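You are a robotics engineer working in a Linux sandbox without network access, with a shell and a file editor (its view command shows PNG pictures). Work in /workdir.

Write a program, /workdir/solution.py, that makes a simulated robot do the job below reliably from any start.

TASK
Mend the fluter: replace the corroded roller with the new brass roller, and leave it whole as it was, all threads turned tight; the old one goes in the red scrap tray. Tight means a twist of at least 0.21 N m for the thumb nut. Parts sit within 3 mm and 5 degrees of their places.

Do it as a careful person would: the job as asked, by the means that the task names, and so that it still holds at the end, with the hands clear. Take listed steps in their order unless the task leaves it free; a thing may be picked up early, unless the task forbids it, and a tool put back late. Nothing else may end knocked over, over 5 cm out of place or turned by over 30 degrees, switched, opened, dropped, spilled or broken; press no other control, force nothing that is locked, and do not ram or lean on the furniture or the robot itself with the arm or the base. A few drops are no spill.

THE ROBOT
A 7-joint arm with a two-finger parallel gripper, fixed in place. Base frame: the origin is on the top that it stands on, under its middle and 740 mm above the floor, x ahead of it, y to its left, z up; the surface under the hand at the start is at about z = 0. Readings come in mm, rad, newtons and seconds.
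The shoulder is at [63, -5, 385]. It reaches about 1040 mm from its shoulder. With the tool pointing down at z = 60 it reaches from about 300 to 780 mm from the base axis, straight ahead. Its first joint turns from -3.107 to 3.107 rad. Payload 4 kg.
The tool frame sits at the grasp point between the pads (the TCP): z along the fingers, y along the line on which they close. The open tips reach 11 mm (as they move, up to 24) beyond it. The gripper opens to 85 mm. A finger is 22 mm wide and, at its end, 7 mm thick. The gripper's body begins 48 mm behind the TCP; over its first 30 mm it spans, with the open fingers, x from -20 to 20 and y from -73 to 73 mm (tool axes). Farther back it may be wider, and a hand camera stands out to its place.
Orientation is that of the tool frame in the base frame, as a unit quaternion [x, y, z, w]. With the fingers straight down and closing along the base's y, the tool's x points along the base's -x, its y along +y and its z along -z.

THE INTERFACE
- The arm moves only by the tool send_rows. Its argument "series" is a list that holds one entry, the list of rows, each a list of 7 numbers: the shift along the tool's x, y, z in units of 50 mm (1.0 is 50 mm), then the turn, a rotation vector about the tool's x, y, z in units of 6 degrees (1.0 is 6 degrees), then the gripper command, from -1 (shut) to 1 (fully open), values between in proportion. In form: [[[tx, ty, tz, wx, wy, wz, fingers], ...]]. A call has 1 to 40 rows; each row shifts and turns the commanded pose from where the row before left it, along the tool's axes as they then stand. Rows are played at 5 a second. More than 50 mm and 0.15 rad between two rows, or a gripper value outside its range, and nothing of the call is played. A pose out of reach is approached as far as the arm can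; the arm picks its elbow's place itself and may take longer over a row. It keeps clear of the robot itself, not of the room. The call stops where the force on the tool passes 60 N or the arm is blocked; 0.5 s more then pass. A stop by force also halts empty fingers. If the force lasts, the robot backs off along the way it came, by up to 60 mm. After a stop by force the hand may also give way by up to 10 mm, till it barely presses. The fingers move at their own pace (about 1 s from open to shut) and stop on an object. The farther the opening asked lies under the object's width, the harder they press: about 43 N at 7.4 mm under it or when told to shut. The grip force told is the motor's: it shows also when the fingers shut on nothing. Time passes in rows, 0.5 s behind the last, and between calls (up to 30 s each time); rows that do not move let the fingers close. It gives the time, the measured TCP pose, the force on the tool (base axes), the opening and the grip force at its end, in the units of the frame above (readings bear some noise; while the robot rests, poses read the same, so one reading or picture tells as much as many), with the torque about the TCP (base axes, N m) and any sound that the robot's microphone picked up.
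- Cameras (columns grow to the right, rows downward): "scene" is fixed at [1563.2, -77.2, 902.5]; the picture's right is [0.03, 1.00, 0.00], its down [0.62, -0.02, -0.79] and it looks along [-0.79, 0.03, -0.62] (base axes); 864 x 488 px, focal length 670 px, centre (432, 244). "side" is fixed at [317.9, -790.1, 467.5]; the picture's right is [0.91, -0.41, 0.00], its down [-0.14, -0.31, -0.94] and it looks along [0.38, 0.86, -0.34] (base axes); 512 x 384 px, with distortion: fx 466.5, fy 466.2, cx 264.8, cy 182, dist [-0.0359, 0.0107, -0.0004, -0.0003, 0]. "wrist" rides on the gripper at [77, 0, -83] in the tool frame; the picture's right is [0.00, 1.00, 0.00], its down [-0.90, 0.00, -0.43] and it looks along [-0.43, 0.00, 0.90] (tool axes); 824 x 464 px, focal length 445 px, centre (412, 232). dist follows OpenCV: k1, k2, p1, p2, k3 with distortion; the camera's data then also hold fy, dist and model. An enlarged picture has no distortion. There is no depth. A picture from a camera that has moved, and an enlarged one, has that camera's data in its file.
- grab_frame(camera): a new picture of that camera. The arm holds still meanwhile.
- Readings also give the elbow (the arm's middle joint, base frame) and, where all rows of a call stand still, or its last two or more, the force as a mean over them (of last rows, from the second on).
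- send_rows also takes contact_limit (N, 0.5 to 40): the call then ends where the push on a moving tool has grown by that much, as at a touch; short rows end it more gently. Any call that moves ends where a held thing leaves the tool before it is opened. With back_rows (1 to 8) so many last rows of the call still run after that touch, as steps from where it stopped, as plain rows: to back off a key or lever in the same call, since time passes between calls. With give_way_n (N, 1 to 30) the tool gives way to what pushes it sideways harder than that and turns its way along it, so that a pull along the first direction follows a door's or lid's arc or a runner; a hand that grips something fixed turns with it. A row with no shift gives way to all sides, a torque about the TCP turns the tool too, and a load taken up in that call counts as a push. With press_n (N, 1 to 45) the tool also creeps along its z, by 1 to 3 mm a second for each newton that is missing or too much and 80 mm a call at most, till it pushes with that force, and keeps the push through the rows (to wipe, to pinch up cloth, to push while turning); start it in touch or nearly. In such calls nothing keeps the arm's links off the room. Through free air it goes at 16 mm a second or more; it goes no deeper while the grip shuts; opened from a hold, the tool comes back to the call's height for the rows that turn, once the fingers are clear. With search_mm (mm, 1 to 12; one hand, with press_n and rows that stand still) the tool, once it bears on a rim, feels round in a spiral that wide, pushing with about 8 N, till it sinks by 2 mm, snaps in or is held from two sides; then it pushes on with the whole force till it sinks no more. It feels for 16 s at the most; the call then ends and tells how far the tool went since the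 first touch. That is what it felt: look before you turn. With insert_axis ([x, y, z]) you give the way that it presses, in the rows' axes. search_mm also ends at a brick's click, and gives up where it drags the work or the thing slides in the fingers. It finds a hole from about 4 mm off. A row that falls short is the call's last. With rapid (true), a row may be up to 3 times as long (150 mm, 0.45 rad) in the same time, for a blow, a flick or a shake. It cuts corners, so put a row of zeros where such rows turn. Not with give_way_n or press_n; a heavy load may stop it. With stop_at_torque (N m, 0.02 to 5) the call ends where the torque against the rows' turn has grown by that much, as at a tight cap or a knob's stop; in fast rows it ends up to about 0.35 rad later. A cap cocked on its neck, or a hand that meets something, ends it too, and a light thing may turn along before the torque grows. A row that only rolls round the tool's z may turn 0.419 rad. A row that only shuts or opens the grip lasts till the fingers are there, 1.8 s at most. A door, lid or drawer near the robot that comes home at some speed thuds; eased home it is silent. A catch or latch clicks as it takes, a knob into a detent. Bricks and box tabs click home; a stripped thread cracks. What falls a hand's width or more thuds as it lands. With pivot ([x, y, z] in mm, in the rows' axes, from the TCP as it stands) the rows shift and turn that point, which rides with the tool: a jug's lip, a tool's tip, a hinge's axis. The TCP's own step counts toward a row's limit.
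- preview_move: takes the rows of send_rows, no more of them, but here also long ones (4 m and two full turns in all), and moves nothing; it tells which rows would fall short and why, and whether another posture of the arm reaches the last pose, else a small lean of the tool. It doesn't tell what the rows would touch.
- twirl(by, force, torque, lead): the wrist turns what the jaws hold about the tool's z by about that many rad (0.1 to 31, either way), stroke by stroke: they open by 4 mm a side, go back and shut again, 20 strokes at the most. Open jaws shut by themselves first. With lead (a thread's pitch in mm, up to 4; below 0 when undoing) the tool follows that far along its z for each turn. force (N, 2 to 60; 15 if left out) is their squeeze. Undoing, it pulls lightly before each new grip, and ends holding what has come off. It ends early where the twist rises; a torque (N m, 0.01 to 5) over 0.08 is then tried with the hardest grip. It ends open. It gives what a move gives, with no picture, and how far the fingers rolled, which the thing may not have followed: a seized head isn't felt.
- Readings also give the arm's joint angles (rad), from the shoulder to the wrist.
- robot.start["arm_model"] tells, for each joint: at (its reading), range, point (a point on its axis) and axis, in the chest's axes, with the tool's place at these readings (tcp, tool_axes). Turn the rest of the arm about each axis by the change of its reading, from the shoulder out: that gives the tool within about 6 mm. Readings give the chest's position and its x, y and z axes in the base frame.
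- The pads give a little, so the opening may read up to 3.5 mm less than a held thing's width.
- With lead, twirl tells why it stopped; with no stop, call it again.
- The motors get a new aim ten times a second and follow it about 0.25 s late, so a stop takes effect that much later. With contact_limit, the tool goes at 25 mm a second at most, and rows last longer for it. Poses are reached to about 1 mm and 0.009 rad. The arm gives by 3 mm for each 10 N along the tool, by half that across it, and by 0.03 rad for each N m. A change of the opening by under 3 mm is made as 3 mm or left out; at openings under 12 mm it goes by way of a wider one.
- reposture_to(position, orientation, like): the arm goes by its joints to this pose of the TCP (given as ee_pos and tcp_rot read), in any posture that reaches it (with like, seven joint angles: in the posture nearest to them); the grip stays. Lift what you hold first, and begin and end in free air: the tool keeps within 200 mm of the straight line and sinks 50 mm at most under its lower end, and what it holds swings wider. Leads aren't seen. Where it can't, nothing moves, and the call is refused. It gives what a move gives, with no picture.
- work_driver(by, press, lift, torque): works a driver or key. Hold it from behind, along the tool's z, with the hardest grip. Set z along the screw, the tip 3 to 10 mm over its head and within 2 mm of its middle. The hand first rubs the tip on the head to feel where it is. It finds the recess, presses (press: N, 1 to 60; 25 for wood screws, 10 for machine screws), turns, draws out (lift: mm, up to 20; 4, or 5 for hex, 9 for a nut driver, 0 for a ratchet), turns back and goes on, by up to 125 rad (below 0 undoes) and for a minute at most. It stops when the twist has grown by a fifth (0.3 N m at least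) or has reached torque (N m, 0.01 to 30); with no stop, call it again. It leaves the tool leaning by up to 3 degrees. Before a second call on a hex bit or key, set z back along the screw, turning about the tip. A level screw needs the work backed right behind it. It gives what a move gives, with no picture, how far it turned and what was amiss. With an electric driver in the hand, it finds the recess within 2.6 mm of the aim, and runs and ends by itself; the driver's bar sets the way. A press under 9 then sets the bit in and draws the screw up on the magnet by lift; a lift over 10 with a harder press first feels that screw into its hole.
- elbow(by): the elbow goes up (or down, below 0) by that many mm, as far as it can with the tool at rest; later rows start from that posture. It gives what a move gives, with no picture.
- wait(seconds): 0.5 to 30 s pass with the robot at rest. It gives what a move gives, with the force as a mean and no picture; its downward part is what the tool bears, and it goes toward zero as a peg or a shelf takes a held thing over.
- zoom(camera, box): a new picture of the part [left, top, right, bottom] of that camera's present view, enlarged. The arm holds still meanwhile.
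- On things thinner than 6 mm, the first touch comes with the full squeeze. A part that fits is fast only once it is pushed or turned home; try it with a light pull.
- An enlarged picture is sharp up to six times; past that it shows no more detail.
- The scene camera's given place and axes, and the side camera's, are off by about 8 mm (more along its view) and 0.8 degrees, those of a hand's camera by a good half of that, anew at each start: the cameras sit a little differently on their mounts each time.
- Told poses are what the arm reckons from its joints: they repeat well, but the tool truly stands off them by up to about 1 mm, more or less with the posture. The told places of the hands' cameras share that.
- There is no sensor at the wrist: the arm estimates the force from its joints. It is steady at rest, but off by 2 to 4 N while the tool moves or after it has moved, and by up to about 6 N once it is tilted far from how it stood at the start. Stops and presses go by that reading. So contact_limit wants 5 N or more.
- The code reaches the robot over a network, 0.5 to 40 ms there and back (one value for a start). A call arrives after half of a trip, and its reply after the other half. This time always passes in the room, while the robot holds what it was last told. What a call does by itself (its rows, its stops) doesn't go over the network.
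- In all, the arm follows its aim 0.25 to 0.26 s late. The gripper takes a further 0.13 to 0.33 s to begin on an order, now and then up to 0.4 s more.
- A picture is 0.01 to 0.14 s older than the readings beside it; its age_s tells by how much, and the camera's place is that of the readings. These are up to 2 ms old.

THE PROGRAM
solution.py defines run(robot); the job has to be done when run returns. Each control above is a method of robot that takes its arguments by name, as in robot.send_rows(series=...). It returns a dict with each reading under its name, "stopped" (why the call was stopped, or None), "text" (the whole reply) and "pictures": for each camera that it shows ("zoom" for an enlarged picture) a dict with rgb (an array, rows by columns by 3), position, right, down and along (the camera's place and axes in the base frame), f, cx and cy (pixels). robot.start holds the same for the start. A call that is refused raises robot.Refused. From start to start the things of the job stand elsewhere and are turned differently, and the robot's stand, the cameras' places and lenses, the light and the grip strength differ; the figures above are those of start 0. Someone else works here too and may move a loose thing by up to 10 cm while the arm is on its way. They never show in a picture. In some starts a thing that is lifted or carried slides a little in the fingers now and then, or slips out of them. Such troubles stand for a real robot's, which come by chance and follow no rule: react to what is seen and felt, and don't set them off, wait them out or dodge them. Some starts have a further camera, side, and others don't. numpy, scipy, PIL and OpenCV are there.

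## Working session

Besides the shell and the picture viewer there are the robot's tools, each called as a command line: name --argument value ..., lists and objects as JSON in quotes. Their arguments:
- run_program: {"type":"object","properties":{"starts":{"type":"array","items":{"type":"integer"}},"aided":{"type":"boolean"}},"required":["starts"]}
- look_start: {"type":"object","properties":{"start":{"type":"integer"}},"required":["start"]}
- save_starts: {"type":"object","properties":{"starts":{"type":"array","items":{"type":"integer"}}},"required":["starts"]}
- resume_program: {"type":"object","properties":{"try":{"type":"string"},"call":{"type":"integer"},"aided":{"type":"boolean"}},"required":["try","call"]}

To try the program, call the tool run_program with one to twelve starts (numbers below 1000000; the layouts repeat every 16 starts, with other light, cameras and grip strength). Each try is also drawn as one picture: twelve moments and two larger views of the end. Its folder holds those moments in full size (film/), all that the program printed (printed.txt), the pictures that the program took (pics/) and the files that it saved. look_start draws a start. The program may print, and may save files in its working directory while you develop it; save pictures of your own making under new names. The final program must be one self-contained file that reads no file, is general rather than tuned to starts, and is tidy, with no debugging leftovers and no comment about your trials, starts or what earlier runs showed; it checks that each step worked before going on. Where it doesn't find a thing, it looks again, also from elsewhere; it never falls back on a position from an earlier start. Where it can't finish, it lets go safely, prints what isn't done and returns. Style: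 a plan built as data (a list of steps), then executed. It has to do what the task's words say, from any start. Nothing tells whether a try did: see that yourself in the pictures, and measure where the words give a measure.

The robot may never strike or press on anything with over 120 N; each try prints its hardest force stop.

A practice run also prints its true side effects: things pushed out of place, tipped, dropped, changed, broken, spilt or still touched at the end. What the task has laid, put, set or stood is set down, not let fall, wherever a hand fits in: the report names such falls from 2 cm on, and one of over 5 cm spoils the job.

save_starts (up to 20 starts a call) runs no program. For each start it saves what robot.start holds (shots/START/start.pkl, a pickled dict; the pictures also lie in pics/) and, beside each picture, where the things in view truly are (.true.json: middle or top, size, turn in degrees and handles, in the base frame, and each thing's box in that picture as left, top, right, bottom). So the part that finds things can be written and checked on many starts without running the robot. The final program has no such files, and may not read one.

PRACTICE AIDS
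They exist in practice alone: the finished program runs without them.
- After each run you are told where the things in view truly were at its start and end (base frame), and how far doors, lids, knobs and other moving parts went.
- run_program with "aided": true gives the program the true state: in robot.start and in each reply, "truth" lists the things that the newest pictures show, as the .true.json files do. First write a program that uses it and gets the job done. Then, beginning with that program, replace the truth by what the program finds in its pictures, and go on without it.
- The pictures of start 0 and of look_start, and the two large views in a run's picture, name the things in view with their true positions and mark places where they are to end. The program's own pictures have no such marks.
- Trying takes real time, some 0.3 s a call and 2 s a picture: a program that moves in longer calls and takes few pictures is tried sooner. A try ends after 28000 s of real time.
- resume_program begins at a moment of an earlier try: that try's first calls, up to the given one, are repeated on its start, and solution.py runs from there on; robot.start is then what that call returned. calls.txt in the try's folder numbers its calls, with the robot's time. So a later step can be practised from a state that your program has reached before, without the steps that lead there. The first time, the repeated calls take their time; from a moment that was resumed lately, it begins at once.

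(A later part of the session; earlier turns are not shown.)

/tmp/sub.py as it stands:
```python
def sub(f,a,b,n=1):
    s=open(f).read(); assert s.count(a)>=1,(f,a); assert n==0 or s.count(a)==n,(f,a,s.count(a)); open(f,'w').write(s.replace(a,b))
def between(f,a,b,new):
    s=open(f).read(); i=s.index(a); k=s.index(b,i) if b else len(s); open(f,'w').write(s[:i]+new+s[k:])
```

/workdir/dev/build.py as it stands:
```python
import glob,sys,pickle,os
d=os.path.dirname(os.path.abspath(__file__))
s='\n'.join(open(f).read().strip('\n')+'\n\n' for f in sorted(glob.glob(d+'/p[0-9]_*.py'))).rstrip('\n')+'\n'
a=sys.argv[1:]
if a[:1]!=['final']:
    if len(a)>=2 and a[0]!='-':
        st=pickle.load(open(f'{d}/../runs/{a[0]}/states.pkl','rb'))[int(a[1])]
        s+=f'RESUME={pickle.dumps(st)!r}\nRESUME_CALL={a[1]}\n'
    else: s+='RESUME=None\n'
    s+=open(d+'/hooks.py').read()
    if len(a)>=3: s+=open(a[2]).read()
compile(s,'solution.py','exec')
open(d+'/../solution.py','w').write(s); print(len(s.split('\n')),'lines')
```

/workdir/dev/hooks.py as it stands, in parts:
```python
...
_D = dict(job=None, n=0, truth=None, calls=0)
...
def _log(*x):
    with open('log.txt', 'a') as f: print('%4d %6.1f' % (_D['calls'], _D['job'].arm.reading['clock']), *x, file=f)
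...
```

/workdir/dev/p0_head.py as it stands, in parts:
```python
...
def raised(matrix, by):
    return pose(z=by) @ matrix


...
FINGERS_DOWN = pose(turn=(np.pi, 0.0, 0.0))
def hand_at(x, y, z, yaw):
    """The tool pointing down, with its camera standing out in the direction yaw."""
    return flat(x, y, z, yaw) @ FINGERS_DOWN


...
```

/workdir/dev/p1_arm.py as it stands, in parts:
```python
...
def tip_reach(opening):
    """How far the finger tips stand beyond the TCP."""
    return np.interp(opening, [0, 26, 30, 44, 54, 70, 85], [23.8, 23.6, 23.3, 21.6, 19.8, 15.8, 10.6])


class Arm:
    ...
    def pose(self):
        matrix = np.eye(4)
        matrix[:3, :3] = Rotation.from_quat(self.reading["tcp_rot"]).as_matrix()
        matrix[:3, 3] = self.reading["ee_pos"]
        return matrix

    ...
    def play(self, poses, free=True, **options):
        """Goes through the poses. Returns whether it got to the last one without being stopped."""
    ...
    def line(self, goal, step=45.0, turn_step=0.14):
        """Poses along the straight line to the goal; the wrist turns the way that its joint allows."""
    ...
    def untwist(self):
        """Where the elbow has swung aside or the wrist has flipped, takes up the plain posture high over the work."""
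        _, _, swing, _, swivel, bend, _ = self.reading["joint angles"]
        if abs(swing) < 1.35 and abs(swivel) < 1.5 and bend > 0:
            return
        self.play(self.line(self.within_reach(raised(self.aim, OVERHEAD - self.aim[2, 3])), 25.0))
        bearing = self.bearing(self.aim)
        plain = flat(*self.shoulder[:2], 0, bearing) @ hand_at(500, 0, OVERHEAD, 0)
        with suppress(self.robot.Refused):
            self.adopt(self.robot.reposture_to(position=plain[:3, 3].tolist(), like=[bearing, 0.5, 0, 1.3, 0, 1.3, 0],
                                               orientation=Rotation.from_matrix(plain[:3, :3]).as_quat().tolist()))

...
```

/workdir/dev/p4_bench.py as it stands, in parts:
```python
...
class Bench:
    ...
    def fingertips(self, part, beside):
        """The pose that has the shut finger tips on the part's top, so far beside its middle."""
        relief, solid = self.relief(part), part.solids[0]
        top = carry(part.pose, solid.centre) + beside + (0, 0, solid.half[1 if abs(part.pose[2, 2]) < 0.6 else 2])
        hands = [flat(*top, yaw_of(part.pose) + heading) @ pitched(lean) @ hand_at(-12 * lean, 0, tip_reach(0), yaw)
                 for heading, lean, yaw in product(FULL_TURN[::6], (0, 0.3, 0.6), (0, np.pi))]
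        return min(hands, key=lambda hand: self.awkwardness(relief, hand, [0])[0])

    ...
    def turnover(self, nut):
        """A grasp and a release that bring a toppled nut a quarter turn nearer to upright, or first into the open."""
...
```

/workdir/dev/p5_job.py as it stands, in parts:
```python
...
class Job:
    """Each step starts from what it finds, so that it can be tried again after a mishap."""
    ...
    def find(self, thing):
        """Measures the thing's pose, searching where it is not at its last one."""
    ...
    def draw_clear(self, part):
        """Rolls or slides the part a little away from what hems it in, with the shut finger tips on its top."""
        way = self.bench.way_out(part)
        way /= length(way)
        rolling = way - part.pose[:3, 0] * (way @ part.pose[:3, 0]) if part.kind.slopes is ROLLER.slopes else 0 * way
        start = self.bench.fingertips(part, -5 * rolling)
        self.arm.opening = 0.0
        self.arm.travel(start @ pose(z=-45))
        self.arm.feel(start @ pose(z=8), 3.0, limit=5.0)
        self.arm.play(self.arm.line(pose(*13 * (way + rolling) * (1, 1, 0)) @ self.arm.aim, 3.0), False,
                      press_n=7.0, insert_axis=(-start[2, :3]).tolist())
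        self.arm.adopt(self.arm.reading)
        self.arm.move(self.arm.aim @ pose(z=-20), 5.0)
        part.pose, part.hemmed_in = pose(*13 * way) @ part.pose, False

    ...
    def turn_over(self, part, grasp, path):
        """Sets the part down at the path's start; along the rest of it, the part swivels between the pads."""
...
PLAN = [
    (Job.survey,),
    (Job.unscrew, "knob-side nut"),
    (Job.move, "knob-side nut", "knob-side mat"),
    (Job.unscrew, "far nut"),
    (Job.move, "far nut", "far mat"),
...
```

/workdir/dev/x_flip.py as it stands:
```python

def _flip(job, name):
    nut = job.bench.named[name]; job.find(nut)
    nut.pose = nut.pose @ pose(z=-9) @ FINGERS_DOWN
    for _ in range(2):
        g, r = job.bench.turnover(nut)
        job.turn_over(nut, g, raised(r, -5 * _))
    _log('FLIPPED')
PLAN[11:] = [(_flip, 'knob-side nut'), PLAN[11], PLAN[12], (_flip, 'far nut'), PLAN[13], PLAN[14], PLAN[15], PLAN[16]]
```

```bash
cd /workdir; awk '$1>=531 && $1<=612' runs/031_start0/log.txt | sed -e 's/| F .*//' -e 's/, /,/g' | tr -s ' ' | cut -c1-150; awk '$1>=540 && $1<=547' runs/031_start0/calls.txt | cut -c1-260; grep -l draw_clear runs/02*/log.txt | while read f; do echo $f; grep -B3 -A3 draw_clear $f | grep -E "inspect|spot|draw_clear" | sed -e 's/| F .*//' -e 's/, /,/g' | tr -s ' ' | cut -c1-120; done | head -50
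```

```text
 531 1063.8 !! DROP far nut [25.6,-38.2]
 531 1063.8 STEP 19 move far nut far mat [-0.4,0.9,-0.3,1.4,0.3,0.9,0.8]
 538 1071.0 spot far nut 2 0.98 [26.9,-30.2,23.7,135.0,0.0] up -1.00 ERR [0.7,0.6,0.7] yaw -72.0 tilt 180
 541 1078.6 inspect far nut 0.99 [26.8,-30.1,23.8,135.0,0.5] ERR [0.6,0.7,0.8] yaw -72.0 tilt 180 
 543 1097.2 feel False [17.6,-61.8,93.1,-104.9,-34.2] goal z 93.6 [0.9,-0.4,1.6]
 544 1100.9 feel True [23.4,-41.0,62.4,-104.9,-34.2] goal z 49.9 [0.1,-0.5,1.5]
 546 1104.0 draw_clear far nut [30.1,-42.7,23.8,135.0,0.5] [23.6,-64.4,70.5,-104.9,-34.2]
 550 1108.8 inspect far nut 0.52 [30.0,-42.3,23.9,135.0,0.4] ERR [3.1,-12.2,0.9] yaw -72.0 tilt 180 
 557 1114.3 spot far nut 2 0.96 [27.0,-29.8,23.9,135.0,0.0] up -1.00 ERR [0.1,0.3,0.9] yaw -72.0 tilt 180
 560 1121.9 inspect far nut 0.99 [26.7,-30.0,23.9,135.0,0.5] ERR [-0.2,0.1,0.9] yaw -72.0 tilt 180 
 562 1140.6 feel False [17.7,-63.2,93.8,-105.0,-34.5] goal z 93.7 [0.9,0.4,1.0]
 563 1144.2 feel True [24.0,-41.5,61.8,-105.0,-34.3] goal z 50.0 [0.5,-0.3,1.3]
 565 1147.0 draw_clear far nut [30.1,-42.6,23.9,135.0,0.5] [23.8,-65.3,68.9,-105.0,-34.4]
 569 1151.7 inspect far nut 0.52 [29.9,-42.2,24.0,135.0,0.4] ERR [3.0,-13.5,1.0] yaw -72.0 tilt 180 
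 576 1157.4 spot far nut 2 0.95 [27.2,-29.1,24.0,135.0,0.0] up -1.00 ERR [0.3,-0.4,1.0] yaw -72.0 tilt 180
 579 1165.4 inspect far nut 0.98 [27.2,-29.2,23.9,135.0,0.6] ERR [0.3,-0.6,0.9] yaw -72.0 tilt 180 
 581 1183.3 feel False [19.0,-61.1,92.8,-105.3,-34.5] goal z 93.8 [1.0,-0.1,2.2]
 582 1187.1 feel True [25.0,-40.5,62.1,-105.3,-34.5] goal z 50.0 [-0.2,-0.2,1.3]
 584 1190.1 draw_clear far nut [30.6,-41.8,23.9,135.0,0.6] [24.3,-63.8,69.2,-105.3,-34.5]
 588 1194.9 inspect far nut 0.43 [30.6,-41.8,23.9,135.0,0.6] ERR [3.7,-13.1,0.9] yaw -72.0 tilt 180 
 595 1200.4 spot far nut 2 0.98 [27.4,-28.7,24.2,135.0,0.0] up -1.00 ERR [0.4,0.0,1.2] yaw -72.0 tilt 180
 598 1208.0 inspect far nut 0.98 [27.5,-28.7,24.1,135.0,0.7] ERR [0.6,-0.1,1.1] yaw -72.0 tilt 180 
 598 1208.0 grasp cost 6.2 clash 0.6 [-6.0,-0.0,25.1,19.8] open 43.4 lean 19
 600 1216.2 feel False [21.4,-53.8,78.4,-105.0,-19.1] goal z 78.9 [1.2,-0.1,0.7]
 601 1218.5 feel False [23.5,-43.4,47.1,-105.0,-19.2] goal z 45.9 [-0.5,0.0,4.1]
 602 1220.0 grip 29.2 42.7 [24.0,-43.7,48.5,-104.8,-19.0]
 608 1242.5 feel False [-101.2,97.9,50.0,-149.8,-19.6] goal z 50.6 [1.2,0.2,1.1]
 609 1245.6 feel True [-101.6,97.9,34.8,-149.9,-19.6] goal z 25.6 [0.9,1.1,1.9]
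 611 1247.8 turn_over [-102.2,97.9,30.6,-150.0,-19.8] [-110.3,93.0,63.3,-149.8,-19.6] [-89.4,104.9,13.1,30.2,-0.2] up -1.00 [-0.58,0.86,0.01,2.04,-0.7
540 1078.6 s send_rows
541 1078.6 s grab_frame
542 1093.5 s send_rows
543 1097.2 s send_rows
544 1100.9 s send_rows
545 1102.4 s send_rows
546 1104.0 s send_rows
547 1105.5 s send_rows
runs/020_start0/log.txt
 362 655.2 inspect knob-side nut 0.95 [40.3,98.7,25.3,144.4,0.0] ERR [0.4,0.2,1.4] yaw 0.4 tilt 90 
 367 668.2 draw_clear knob-side nut [38.2,111.5,25.3,144.4,0.0] [40.8,114.6,79.0,-80.5,0.0]
 371 671.7 inspect knob-side nut 0.19 [38.2,111.5,25.3,144.4,0.0] ERR [-11.6,-5.4,9.4] yaw -43.6 tilt 0 
 378 677.7 spot knob-side nut 2 0.98 [54.0,123.3,24.1,135.0,0.0] up 1.00 ERR [0.2,0.7,1.1] yaw -53.0 tilt 0
runs/020_start9/log.txt
 453 855.8 inspect far nut 0.95 [-69.9,184.2,18.0,44.9,-0.0] ERR [0.2,-1.6,4.0] yaw 36.0 tilt 0 
 457 866.8 draw_clear far nut [-69.9,171.2,18.0,44.9,-0.0] [-69.9,170.7,55.6,-90.0,0.0]
 460 870.5 inspect far nut 0.95 [-71.0,172.6,18.0,44.9,-0.0] ERR [0.6,-1.9,4.0] yaw 35.0 tilt 0 
 464 880.4 draw_clear far nut [-71.0,159.6,18.0,44.9,-0.0] [-71.1,159.5,54.9,-90.0,-0.0]
 467 883.3 inspect far nut 0.91 [-71.2,161.1,18.0,44.9,-0.0] ERR [0.4,-2.1,4.0] yaw 36.0 tilt 0 
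 471 893.0 draw_clear far nut [-71.2,148.1,18.0,44.9,-0.0] [-71.1,148.1,54.7,-90.3,-0.2]
 474 895.9 inspect far nut 0.89 [-72.0,152.9,17.9,44.9,-0.0] ERR [0.3,-2.5,3.9] yaw 36.0 tilt 0 
 478 905.5 draw_clear far nut [-72.0,139.9,17.9,44.9,-0.0] [-72.0,139.2,56.4,-89.8,0.4]
 483 912.4 inspect far nut 0.91 [-72.5,152.9,17.9,44.9,-0.0] ERR [-0.3,-2.5,3.9] yaw 35.0 tilt 0 
 489 926.6 draw_clear far nut [-72.5,139.9,17.9,44.9,-0.0] [-72.9,139.6,56.6,-90.3,-0.1]
 494 933.5 inspect far nut 0.87 [-72.3,152.6,17.9,44.9,-0.0] ERR [-0.0,-2.8,3.9] yaw 35.0 tilt 0 
 500 947.6 draw_clear far nut [-72.3,139.6,17.9,44.9,-0.0] [-72.3,140.1,56.4,-90.0,0.1]
 505 954.4 inspect far nut 0.83 [-72.3,152.7,17.9,44.9,-0.0] ERR [-0.0,-2.7,3.9] yaw 33.0 tilt 0 
 511 968.6 draw_clear far nut [-72.3,139.7,17.9,44.9,-0.0] [-72.3,139.2,55.1,-90.0,0.0]
 516 975.4 inspect far nut 0.86 [-72.4,152.8,17.8,44.9,-0.0] ERR [-0.1,-2.6,3.8] yaw 32.0 tilt 0 
 522 989.6 draw_clear far nut [-72.4,139.8,17.8,44.9,-0.0] [-71.9,139.9,55.2,-90.3,-0.1]
 527 996.5 inspect far nut 0.86 [-72.6,152.5,17.8,44.9,-0.0] ERR [0.4,-2.2,3.8] yaw 30.0 tilt 0 
 535 1006.9 inspect far nut 0.86 [-72.3,153.0,17.8,44.9,-0.0] ERR [0.7,-1.7,3.8] yaw 30.0 tilt 0 
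 539 1016.7 draw_clear far nut [-72.3,140.0,17.8,44.9,-0.0] [-71.9,139.8,55.2,-90.1,0.3]
 544 1024.3 inspect far nut 0.86 [-72.7,152.4,17.7,44.9,-0.0] ERR [0.3,-2.3,3.7] yaw 30.0 tilt 0 
 550 1039.6 draw_clear far nut [-72.7,139.4,17.7,44.9,-0.0] [-73.0,139.0,55.5,-90.0,0.3]
 555 1046.3 inspect far nut 0.85 [-72.8,152.3,17.7,44.9,-0.0] ERR [0.1,-2.4,3.7] yaw 30.0 tilt 0 
 561 1060.4 draw_clear far nut [-72.9,139.3,17.7,44.9,-0.0] [-73.3,139.3,55.8,-90.1,0.1]
 566 1067.2 inspect far nut 0.88 [-72.7,152.6,17.7,44.9,-0.0] ERR [0.2,-2.1,3.7] yaw 30.0 tilt 0 
 572 1081.7 draw_clear far nut [-72.8,139.6,17.7,44.9,-0.0] [-72.6,139.5,55.3,-90.1,-0.2]
 577 1088.5 inspect far nut 0.86 [-72.7,152.4,17.7,44.9,-0.0] ERR [0.3,-2.3,3.7] yaw 30.0 tilt 0 
 583 1102.8 draw_clear far nut [-72.7,139.4,17.7,44.9,-0.0] [-72.0,139.0,56.9,-90.0,0.1]
 588 1110.4 inspect far nut 0.90 [-72.9,152.4,17.6,44.9,-0.0] ERR [0.1,-2.3,3.6] yaw 30.0 tilt 0 
 594 1124.3 draw_clear far nut [-72.9,139.4,17.6,44.9,-0.0] [-72.2,139.2,56.4,-90.3,-0.3]
 599 1131.8 inspect far nut 0.88 [-72.8,152.6,17.6,44.9,-0.0] ERR [0.2,-2.1,3.6] yaw 30.0 tilt 0 
 605 1146.0 draw_clear far nut [-72.8,139.6,17.6,44.9,-0.0] [-73.0,139.2,55.4,-90.0,0.1]
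 610 1152.9 inspect far nut 0.89 [-72.9,152.4,17.6,44.9,-0.0] ERR [0.1,-2.3,3.6] yaw 30.0 tilt 0 
 616 1166.9 draw_clear far nut [-72.9,139.4,17.6,44.9,-0.0] [-72.9,138.4,56.1,-90.1,-0.4]
 621 1173.8 inspect far nut 0.89 [-72.8,152.5,17.5,44.9,-0.0] ERR [0.1,-2.2,3.5] yaw 30.0 tilt 0 
 629 1188.4 inspect far nut 1.00 [-73.4,154.1,17.5,44.9,-0.0] ERR [-0.4,-0.6,3.5] yaw 30.0 tilt 0 
 635 1207.7 draw_clear far nut [-73.4,141.1,17.5,44.9,-0.0] [-73.6,141.8,55.5,-90.0,-0.1]
 640 1214.4 inspect far nut 0.89 [-72.9,152.6,17.5,44.9,-0.0] ERR [0.0,-2.2,3.5] yaw 30.0 tilt 0 
 646 1228.9 draw_clear far nut [-73.0,139.6,17.5,44.9,-0.0] [-73.8,139.2,56.4,-90.1,0.3]
 651 1235.8 inspect far nut 0.89 [-73.3,152.5,17.5,44.9,-0.1] ERR [-0.3,-2.2,3.5] yaw 30.0 tilt 0 
 657 1250.4 draw_clear far nut [-73.3,139.5,17.5,44.9,-0.1] [-72.8,138.9,55.0,-90.3,0.3]
 662 1257.2 inspect far nut 0.89 [-73.3,152.5,17.4,44.9,-0.1] ERR [-0.4,-2.2,3.4] yaw 30.0 tilt 0 
 668 1271.7 draw_clear far nut [-73.4,139.5,17.4,44.9,-0.1] [-73.3,139.5,55.5,-90.0,0.0]
 673 1278.5 inspect far nut 0.89 [-73.2,152.4,17.4,44.9,-0.1] ERR [-0.3,-2.3,3.4] yaw 30.0 tilt 0 
 679 1293.1 draw_clear far nut [-73.3,139.4,17.4,44.9,-0.1] [-73.3,139.2,56.4,-90.3,0.0]
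```

```bash
cd /workdir; cat > /tmp/e6.py <<'EOF'
import sys; sys.path.insert(0,'/tmp')
from sub import *
f1,f4,f5='/workdir/dev/p1_arm.py','/workdir/dev/p4_bench.py','/workdir/dev/p5_job.py'
sub(f1,'''        """Where the elbow has swung aside or the wrist has flipped, takes up the plain posture high over the work."""
        _, _, swing, _, swivel, bend, _ = self.reading["joint angles"]
        if abs(swing) < 1.35 and abs(swivel) < 1.5 and bend > 0:
            return
''','''        """Where the elbow has swung aside or the wrist has flipped, takes up the plain posture high over the work.

        A held part is taken up there only after a move has failed.
        """
        _, _, swing, _, swivel, bend, _ = self.reading["joint angles"]
        holding = self.width > 5 and self.reading["gripper_force"] > 8
        if (abs(swing) < 1.35 and abs(swivel) < 1.5 and bend > 0) or (holding and not self.failed_poses):
            return
''')
sub(f4,"hand_at(-12 * lean, 0, tip_reach(0), yaw)","hand_at(-17 * lean, 0, tip_reach(0), yaw)")
sub(f5,'''        self.arm.play(self.arm.line(pose(*13 * (way + rolling) * (1, 1, 0)) @ self.arm.aim, 3.0), False,
                      press_n=7.0, insert_axis=(-start[2, :3]).tolist())
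''','''        drag = [self.arm.aim] * 4 + self.arm.line(pose(*13 * (way + rolling) * (1, 1, 0)) @ self.arm.aim, 3.0)
        self.arm.play(drag, False, press_n=7.0, insert_axis=(-start[2, :3]).tolist())
''')
EOF
python3 /tmp/e6.py; sed -i 's/job.turn_over(nut, g, raised(r, -5 \* _))/job.turn_over(nut, g, [raised(r[0], -5 * _)])/' dev/x_flip.py
grep "STEP 11" runs/023_start3[24]/log.txt; awk '$1>=641 && $1<=745' runs/031_start3/log.txt | sed -e 's/| F .*//' -e 's/, /,/g' | tr -s ' ' | cut -c1-130 | head -50
```

```text
runs/023_start32/log.txt: 243  472.6 STEP 11 move knob-side nut knob-side stud [-0.6, 0.9, -0.6, 1.6, 0.6, 0.9, 0.5]
runs/023_start34/log.txt: 244  470.4 STEP 11 move knob-side nut knob-side stud [0.3, 0.9, -0.6, 1.5, 0.6, 0.9, 0.4]
 641 1284.1 feel False [38.9,81.9,73.0,-104.9,34.0] goal z 72.4 [2.9,-2.1,-0.7]
 642 1286.7 feel True [33.7,62.3,46.1,-104.9,34.0] goal z 43.4 [2.1,-4.2,1.1]
 642 1286.7 !! TROUBLE in reach_for the fingers met something on their way to the knob-side nut [33.7,62.3,46.1,-104.9,34.0] 43.8
 653 1298.3 spot knob-side nut 2 0.28 [29.5,48.3,23.8,45.0,1.8] up -1.00 ERR [-0.7,-1.0,0.8] yaw 1.0 tilt 180
 656 1306.6 spot knob-side nut 3 0.55 [28.6,49.6,22.1,45.0,-0.0] up -1.00 ERR [-1.5,0.7,-0.9] yaw 1.0 tilt 180
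 659 1318.5 spot knob-side nut 4 0.67 [29.2,48.7,23.5,45.0,0.4] up -1.00 ERR [-1.0,-0.3,0.5] yaw 1.0 tilt 180
 663 1330.8 spot knob-side nut 5 0.62 [29.3,48.8,23.5,45.0,0.0] up -1.00 ERR [-0.9,-0.2,0.5] yaw 1.0 tilt 180
 666 1341.0 spot knob-side nut 6 0.63 [29.3,48.8,23.5,45.0,0.0] up -1.00 ERR [-0.9,-0.2,0.5] yaw 1.0 tilt 180
 669 1354.8 spot knob-side nut 7 0.63 [29.3,48.8,23.5,45.0,0.0] up -1.00 ERR [-0.9,-0.2,0.5] yaw 1.0 tilt 180
 672 1369.0 spot knob-side nut 8 0.63 [29.3,48.8,23.5,45.0,0.0] up -1.00 ERR [-0.9,-0.2,0.5] yaw 1.0 tilt 180
 675 1383.8 spot knob-side nut 9 0.59 [29.3,48.7,23.6,45.0,0.0] up -1.00 ERR [-0.9,-0.3,0.6] yaw 1.0 tilt 180
 678 1402.1 spot knob-side nut 10 0.65 [29.3,48.3,23.9,45.0,0.0] up -1.00 ERR [-0.8,-0.7,0.9] yaw 1.0 tilt 180
 681 1426.5 spot knob-side nut 11 0.67 [29.3,48.8,23.7,45.0,-1.0] up -1.00 ERR [-0.9,0.0,0.7] yaw 1.0 tilt 180
 684 1452.6 inspect knob-side nut 0.99 [29.7,47.9,23.6,45.0,-0.2] ERR [-0.6,-1.0,0.6] yaw 1.0 tilt 180 
 684 1452.6 grasp cost 0.2 clash -3.7 [0.0,-0.0,25.3,0.4] open 43.4 lean 0
 686 1460.8 feel False [30.2,46.9,83.0,-105.0,0.5] goal z 84.0 [2.4,-0.5,0.4]
 687 1462.2 feel True [30.3,48.3,76.3,-104.9,0.6] goal z 49.0 [1.6,-1.8,0.1]
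 687 1462.2 !! TROUBLE in reach_for the fingers met something on their way to the knob-side nut [30.3,48.3,76.3,-104.9,0.6] 44.1
 698 1472.2 spot knob-side nut 2 0.38 [29.7,47.9,23.6,45.0,-0.2] up -1.00 ERR [-0.6,-1.0,0.6] yaw 1.0 tilt 180
 701 1480.7 spot knob-side nut 3 0.53 [29.1,50.0,37.2,45.0,-0.0] up 1.00 ERR [-1.1,1.0,0.2] yaw 1.0 tilt 180
 704 1492.9 spot knob-side nut 4 0.63 [29.2,48.8,23.4,45.0,0.0] up -1.00 ERR [-1.0,-0.2,0.4] yaw 1.0 tilt 180
 708 1506.1 spot knob-side nut 5 0.61 [29.2,48.9,23.2,45.0,0.5] up -1.00 ERR [-1.0,-0.1,0.2] yaw 1.0 tilt 180
 711 1518.6 spot knob-side nut 6 0.60 [29.2,48.9,23.2,45.0,0.6] up -1.00 ERR [-1.0,-0.2,0.2] yaw 1.0 tilt 180
 714 1533.7 spot knob-side nut 7 0.50 [29.2,48.9,23.2,45.0,0.8] up -1.00 ERR [-1.0,-0.2,0.2] yaw 1.0 tilt 180
 717 1548.2 spot knob-side nut 8 0.50 [29.2,48.9,23.2,45.0,0.8] up -1.00 ERR [-1.0,-0.2,0.2] yaw 1.0 tilt 180
 720 1562.9 spot knob-side nut 9 0.47 [29.2,48.9,23.2,45.0,0.8] up -1.00 ERR [-1.0,-0.2,0.2] yaw 1.0 tilt 180
 723 1581.0 spot knob-side nut 10 0.53 [29.3,48.2,23.7,45.0,-0.0] up -1.00 ERR [-0.8,-0.8,0.7] yaw 1.0 tilt 180
 726 1605.9 spot knob-side nut 11 0.60 [29.2,48.7,24.1,45.0,-1.3] up -1.00 ERR [-1.0,-0.1,1.1] yaw 1.0 tilt 180
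 729 1632.3 inspect knob-side nut 0.98 [29.6,47.8,24.0,45.0,-0.6] ERR [-0.6,-1.0,1.0] yaw 1.0 tilt 180 
 729 1632.3 grasp cost 0.7 clash -4.8 [0.0,-0.0,25.3,0.6] open 43.4 lean 1
 731 1642.1 feel False [29.4,47.8,86.2,90.0,0.7] goal z 84.4 [0.6,-3.2,0.1]
 732 1644.4 feel False [29.2,47.8,49.6,90.0,0.7] goal z 49.4 [0.6,-2.5,0.9]
 733 1646.3 grip 28.7 37.9 [29.4,48.1,50.2,90.0,0.7]
 738 1658.6 feel False [91.4,105.1,54.2,179.7,-0.5] goal z 54.3 [3.8,-1.9,-0.6]
 739 1661.9 feel True [90.8,104.4,36.6,179.6,-0.5] goal z 29.3 [0.1,-2.7,0.5]
 741 1664.1 turn_over [89.8,105.0,34.3,180.0,-0.6] [91.0,104.7,66.7,-179.9,-0.4] [90.9,104.3,11.2,0.1,-0.1] up -1.00 [-0.1,0.77,-0
```

```bash
cd /workdir; cat > dev/x_flip2.py <<'EOF'

def _flip(job, name):
    nut = job.bench.named[name]
    if _D.get('flipped') == _D['step']: return
    job.find(nut); _D['flipped'] = _D['step']
    nut.pose = nut.pose @ pose(z=-9) @ FINGERS_DOWN
    for _ in range(2):
        g, r = job.bench.turnover(nut)
        job.turn_over(nut, g, [raised(r[0], -5 * _)])
    _log('FLIPPED')
_k, _f = 'knob-side nut', 'far nut'
PLAN[11:] = [(_flip, _k), (Job.move, _k, 'knob-side mat'), (_flip, _f), (Job.move, _f, 'far mat'), (Job.withdraw,)]
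EOF
python3 dev/build.py 023_start34 244 dev/x_flip2.py
```

```text
1905 lines
```

resume_program --try "023_start34" --call 244 --aided true

```text
start 34: the program ran to its end; ended at 916 s after 208 calls; force stops 0; side effects: none; picture: runs/032_start34/film.png
truly, at the start (base frame, mm): new brass roller middle [476.0, 545.0, 33.0], turned 90.0 degrees; top roller middle [469.0, 329.0, 72.0], turned 90.0 degrees; green yoke middle [470.0, 320.0, 88.0], turned 90.0 degrees; thumb nut middle [453.0, 265.0, 106.0], turned 90.0 degrees; thumb nut middle [487.0, 375.0, 106.0], turned 90.0 degrees; corroded roller middle [470.0, 320.0, 46.0], turned 90.0 degrees; red scrap tray top [575.0, 545.0, 13.0], turned 90.0 degrees; fluter leaflet middle [212.0, 329.0, 133.0], turned 91.0 degrees; fluter frame middle [470.0, 320.0, 60.0], turned 90.0 degrees
truly, at the end (base frame, mm): new brass roller middle [471.0, 320.0, 46.0], turned 90.0 degrees; top roller middle [471.0, 330.0, 72.0], turned 90.0 degrees; green yoke middle [471.0, 320.0, 88.0], turned 90.0 degrees; thumb nut middle [365.0, 274.0, 16.0], turned 102.0 degrees; thumb nut middle [364.0, 365.0, 16.0], turned 115.0 degrees; corroded roller middle [577.0, 535.0, 26.0], turned 91.0 degrees; red scrap tray top [575.0, 545.0, 13.0], turned 90.0 degrees; fluter frame middle [470.0, 320.0, 60.0], turned 90.0 degrees; fluter work board middle [485.0, 320.0, 20.0], turned 90.0 degrees; red scrap tray middle [575.0, 545.0, 22.0], turned 90.0 degrees; fluter leaflet middle [212.0, 329.0, 133.0], turned 91.0 degrees
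The fluter is mended, and the corroded roller lies in the scrap tray.
```

```bash
cd /workdir; grep -E "STEP|FLIPPED|DROP|TROUBLE|draw_clear|REACH|REFUSED|REPOSTURE|turn_over|STOP|END" runs/032_start34/log.txt | sed -e 's/| F .*//' -e 's/, /,/g' -e 's/turn_over .* up/turn_over up/'  | tr -s ' ' | cut -c1-150
```

```text
 244 470.4 STEP 11 _flip knob-side nut [0.3,0.9,-0.6,1.5,0.6,0.9,0.4]
 261 511.0 turn_over up -0.00 [1.01,1.41,-0.37,0.68,0.59,1.69,0.28]
 274 542.9 turn_over up 1.00 [0.95,1.37,-0.32,0.94,0.61,1.65,0.22]
 274 542.9 FLIPPED
 274 542.9 STEP 12 move knob-side nut knob-side mat [1.0,1.4,-0.3,0.9,0.6,1.7,0.2]
 296 594.6 turn_over up 0.00 [1.06,1.4,-0.19,0.65,0.43,1.68,0.34]
 318 641.2 turn_over up 1.00 [1.01,1.34,-0.17,0.95,0.48,1.6,0.29]
 347 692.5 STEP 13 _flip far nut [0.8,0.8,-0.2,1.8,0.2,0.6,-0.2]
 365 732.1 turn_over up -0.00 [-0.47,1.29,-0.7,2.25,0.6,-0.18,1.17]
 378 765.6 turn_over up 1.00 [-0.44,1.28,-0.69,2.25,0.63,-0.2,1.12]
 378 765.6 FLIPPED
 378 765.6 STEP 14 move far nut far mat [-0.4,1.3,-0.7,2.3,0.6,-0.2,1.1]
 400 813.0 turn_over up 0.00 [-0.4,1.23,-0.58,2.25,1.0,-0.27,0.74]
 403 817.8 REPOSTURE [-0.911,0.953,-1.799,2.084,0.548,0.74,0.555] -> [0.634,0.478,-0.023,1.316,0.007,1.346,0.002] None
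 424 866.5 turn_over up 1.00 [-0.47,1.31,-0.72,2.25,0.52,-0.18,1.25]
 450 911.5 STEP 15 withdraw [0.5,0.8,-0.3,2.0,0.5,0.5,-0.5]
 452 915.8 END [-0.91,0.36,-1.8,0.57,-0.07,-0.5,-0.95] [1.07,1.46,0.13,2.31,1.02,1.98,1.26]
```

```bash
cd /workdir; mkdir -p dev/old7 && cp dev/p*.py dev/old7/; python3 dev/build.py final; sed -n '/    def way_out/,/    def transfer/p' solution.py; sed -n '/    def draw_clear/,/    def reach_for/p;/    def turn_over/,/    # Putting/p' solution.py; awk 'length>120' solution.py; grep -nE "open\(|print\(|pickle|truth" solution.py
```

```text
1794 lines
    def way_out(self, part):
        """The level shift that best brings the part clear of what hems it in."""
        relief, choices = self.relief(part), []
        points = carry(part.pose, part.points)
        upright = part.pose if tilt_of(part.pose) < TOPPLED else \
            flat(*points[:, :2].mean(axis=0), points[:, 2].max(), yaw_of(part.pose))
        for heading in yaw_of(part.pose) + np.arange(12) * np.pi / 6:
            way = np.array([np.cos(heading), np.sin(heading), 0])
            scrape = 0.0
            for distance in (13, 26, 39):
                shift = pose(*distance * way)
                scrape = max(scrape, *(relief.depths(points - back * way, shift).max() for back in (0, 6)))
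                choices.append((self.grasp(part, shift @ upright, relief).cost + 5 * scrape + 0.1 * distance
                                + 50 * relief.overhangs(points, shift), distance * way))
        return min(choices, key=lambda choice: choice[0])[1]

    def fingertips(self, part, beside):
        """The pose that has the shut finger tips on the part's top, so far beside its middle."""
        relief, solid = self.relief(part), part.solids[0]
        top = carry(part.pose, solid.centre) + beside + (0, 0, solid.half[1 if abs(part.pose[2, 2]) < 0.6 else 2])
        hands = [flat(*top, yaw_of(part.pose) + heading) @ pitched(lean) @ hand_at(-17 * lean, 0, tip_reach(0), yaw)
                 for heading, lean, yaw in product(FULL_TURN[::6], (0, 0.3, 0.6), (0, np.pi))]
        return min(hands, key=lambda hand: self.awkwardness(relief, hand, [0])[0])

    def somersault(self, yoke):
        """A grasp near one end of an upturned yoke, and the hand's arc that lays it over its other end."""
        relief, faces = self.relief(yoke), yoke.pose @ pose(z=-9) @ FINGERS_DOWN @ grid(yaw=(0, np.pi))
        middles = self.board.pose @ grid(span(210, 35), (-90, -50, -10, 30), MAT, yaw=FULL_TURN[::6])
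        feet = [middle @ pose(-72) for middle in middles
                if not any(relief.crowds(carry(middle, (x, 0, 0)), 30) for x in (-50, 0, 50))]
        choices = []
        for radius, lean, yaw in product((95, 112, 129), (0.5, 0.75), (0, np.pi)):
            tips = hand_at(0, 0, tip_reach(YOKE.width) - 7 + 8 * lean, yaw)
            grasp = min((self.rate(relief, hand, inverse(hand) @ yoke.pose, YOKE.width, -5 * lean)
                         for hand in faces @ pose(radius - 72) @ pitched(lean) @ tips), key=lambda take: take.cost)
            arc = [pose(radius * np.cos(slope), 0, radius * np.sin(slope)) @ pitched(1.0) @ flat(0, 0, 0, np.pi) @ tips
                   for slope in np.linspace(np.pi - 1.0 - lean, 14 / radius, 24)]
            choices += [(grasp.cost + max(self.awkwardness(relief, foot @ hand, [YOKE.width])[0] for hand in arc[::23]),
                         grasp, list(foot @ arc)) for foot in feet]
        return min(choices, key=lambda choice: choice[0])[1:]

    def turnover(self, nut):
        """A grasp and a release that bring a toppled nut a quarter turn nearer to upright, or first into the open."""
        relief, tilt = self.relief(nut), tilt_of(nut.pose)
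        quarters, points = round(tilt / QUARTER), carry(nut.pose, nut.points)
        foot = np.append(points[:, :2].mean(axis=0), points[:, 2].min())
        if not (nut.hemmed_in or relief.crowds(foot, 25) or abs(tilt - quarters * QUARTER) > 0.3):
            grasp, release = self.transfer(nut, quarters - 1, relief)
            if grasp.clash < 0:
                return grasp, release
        return self.transfer(nut, quarters, relief)

    def transfer(self, nut, quarters, relief):
    def draw_clear(self, part):
        """Rolls or slides the part a little away from what hems it in, with the shut finger tips on its top."""
        way = self.bench.way_out(part)
        way /= length(way)
        rolling = way - part.pose[:3, 0] * (way @ part.pose[:3, 0]) if part.kind.slopes is ROLLER.slopes else 0 * way
        start = self.bench.fingertips(part, -5 * rolling)
        self.arm.opening = 0.0
        self.arm.travel(start @ pose(z=-45))
        self.arm.feel(start @ pose(z=8), 3.0, limit=5.0)
        drag = [self.arm.aim] * 4 + self.arm.line(pose(*13 * (way + rolling) * (1, 1, 0)) @ self.arm.aim, 3.0)
        self.arm.play(drag, False, press_n=7.0, insert_axis=(-start[2, :3]).tolist())
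        self.arm.adopt(self.arm.reading)
        self.arm.move(self.arm.aim @ pose(z=-20), 5.0)
        part.pose, part.hemmed_in = pose(*13 * way) @ part.pose, False

    def reach_for(self, part, grasp):
    def turn_over(self, part, grasp, path):
        """Sets the part down at the path's start; along the rest of it, the part swivels between the pads."""
        self.pick_up(part, grasp)
        self.arm.travel(raised(path[0], 20), path[0][2, 3] + 130)
        self.arm.feel(raised(path[0], -5), 1.5, limit=5.0)
        sunk = path[0][2, 3] - self.arm.aim[2, 3]
        self.arm.play([raised(hand, -(sunk + 2) * (1 - k / len(path))) for k, hand in enumerate(path[1:])],
                      False, contact_limit=30.0)
        self.let_go(part, None)

    def take(self, part):
        """Picks the part up; one that has fallen badly is first drawn clear or turned upright."""
        draws = 0
        for _ in range(8):
            if part.kind is NUT and tilt_of(part.pose) > TOPPLED:
                grasp, path = self.bench.turnover(part)
            elif part.kind is YOKE and tilt_of(part.pose) > np.pi - TOPPLED:
                grasp, path = self.bench.somersault(part)
            else:
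                grasp, path = self.grasp(part), None
            if part.seat is None and (grasp.clash > 0.5 or part.hemmed_in and not path) and draws < 3:
                draws += 1
                self.draw_clear(part)
            elif path:
                self.turn_over(part, grasp, path)
            else:
                return self.pick_up(part, grasp)
            self.find(part)
        raise Trouble("the fingers do not get round the %s" % part.name)

    # Putting
1789:            print("Stopped: %s. Not done:" % trouble)
1791:                print("  %s %s" % (action.__name__, ": ".join(things)))
1793:    print("The fluter is mended, and the corroded roller lies in the scrap tray.")
```

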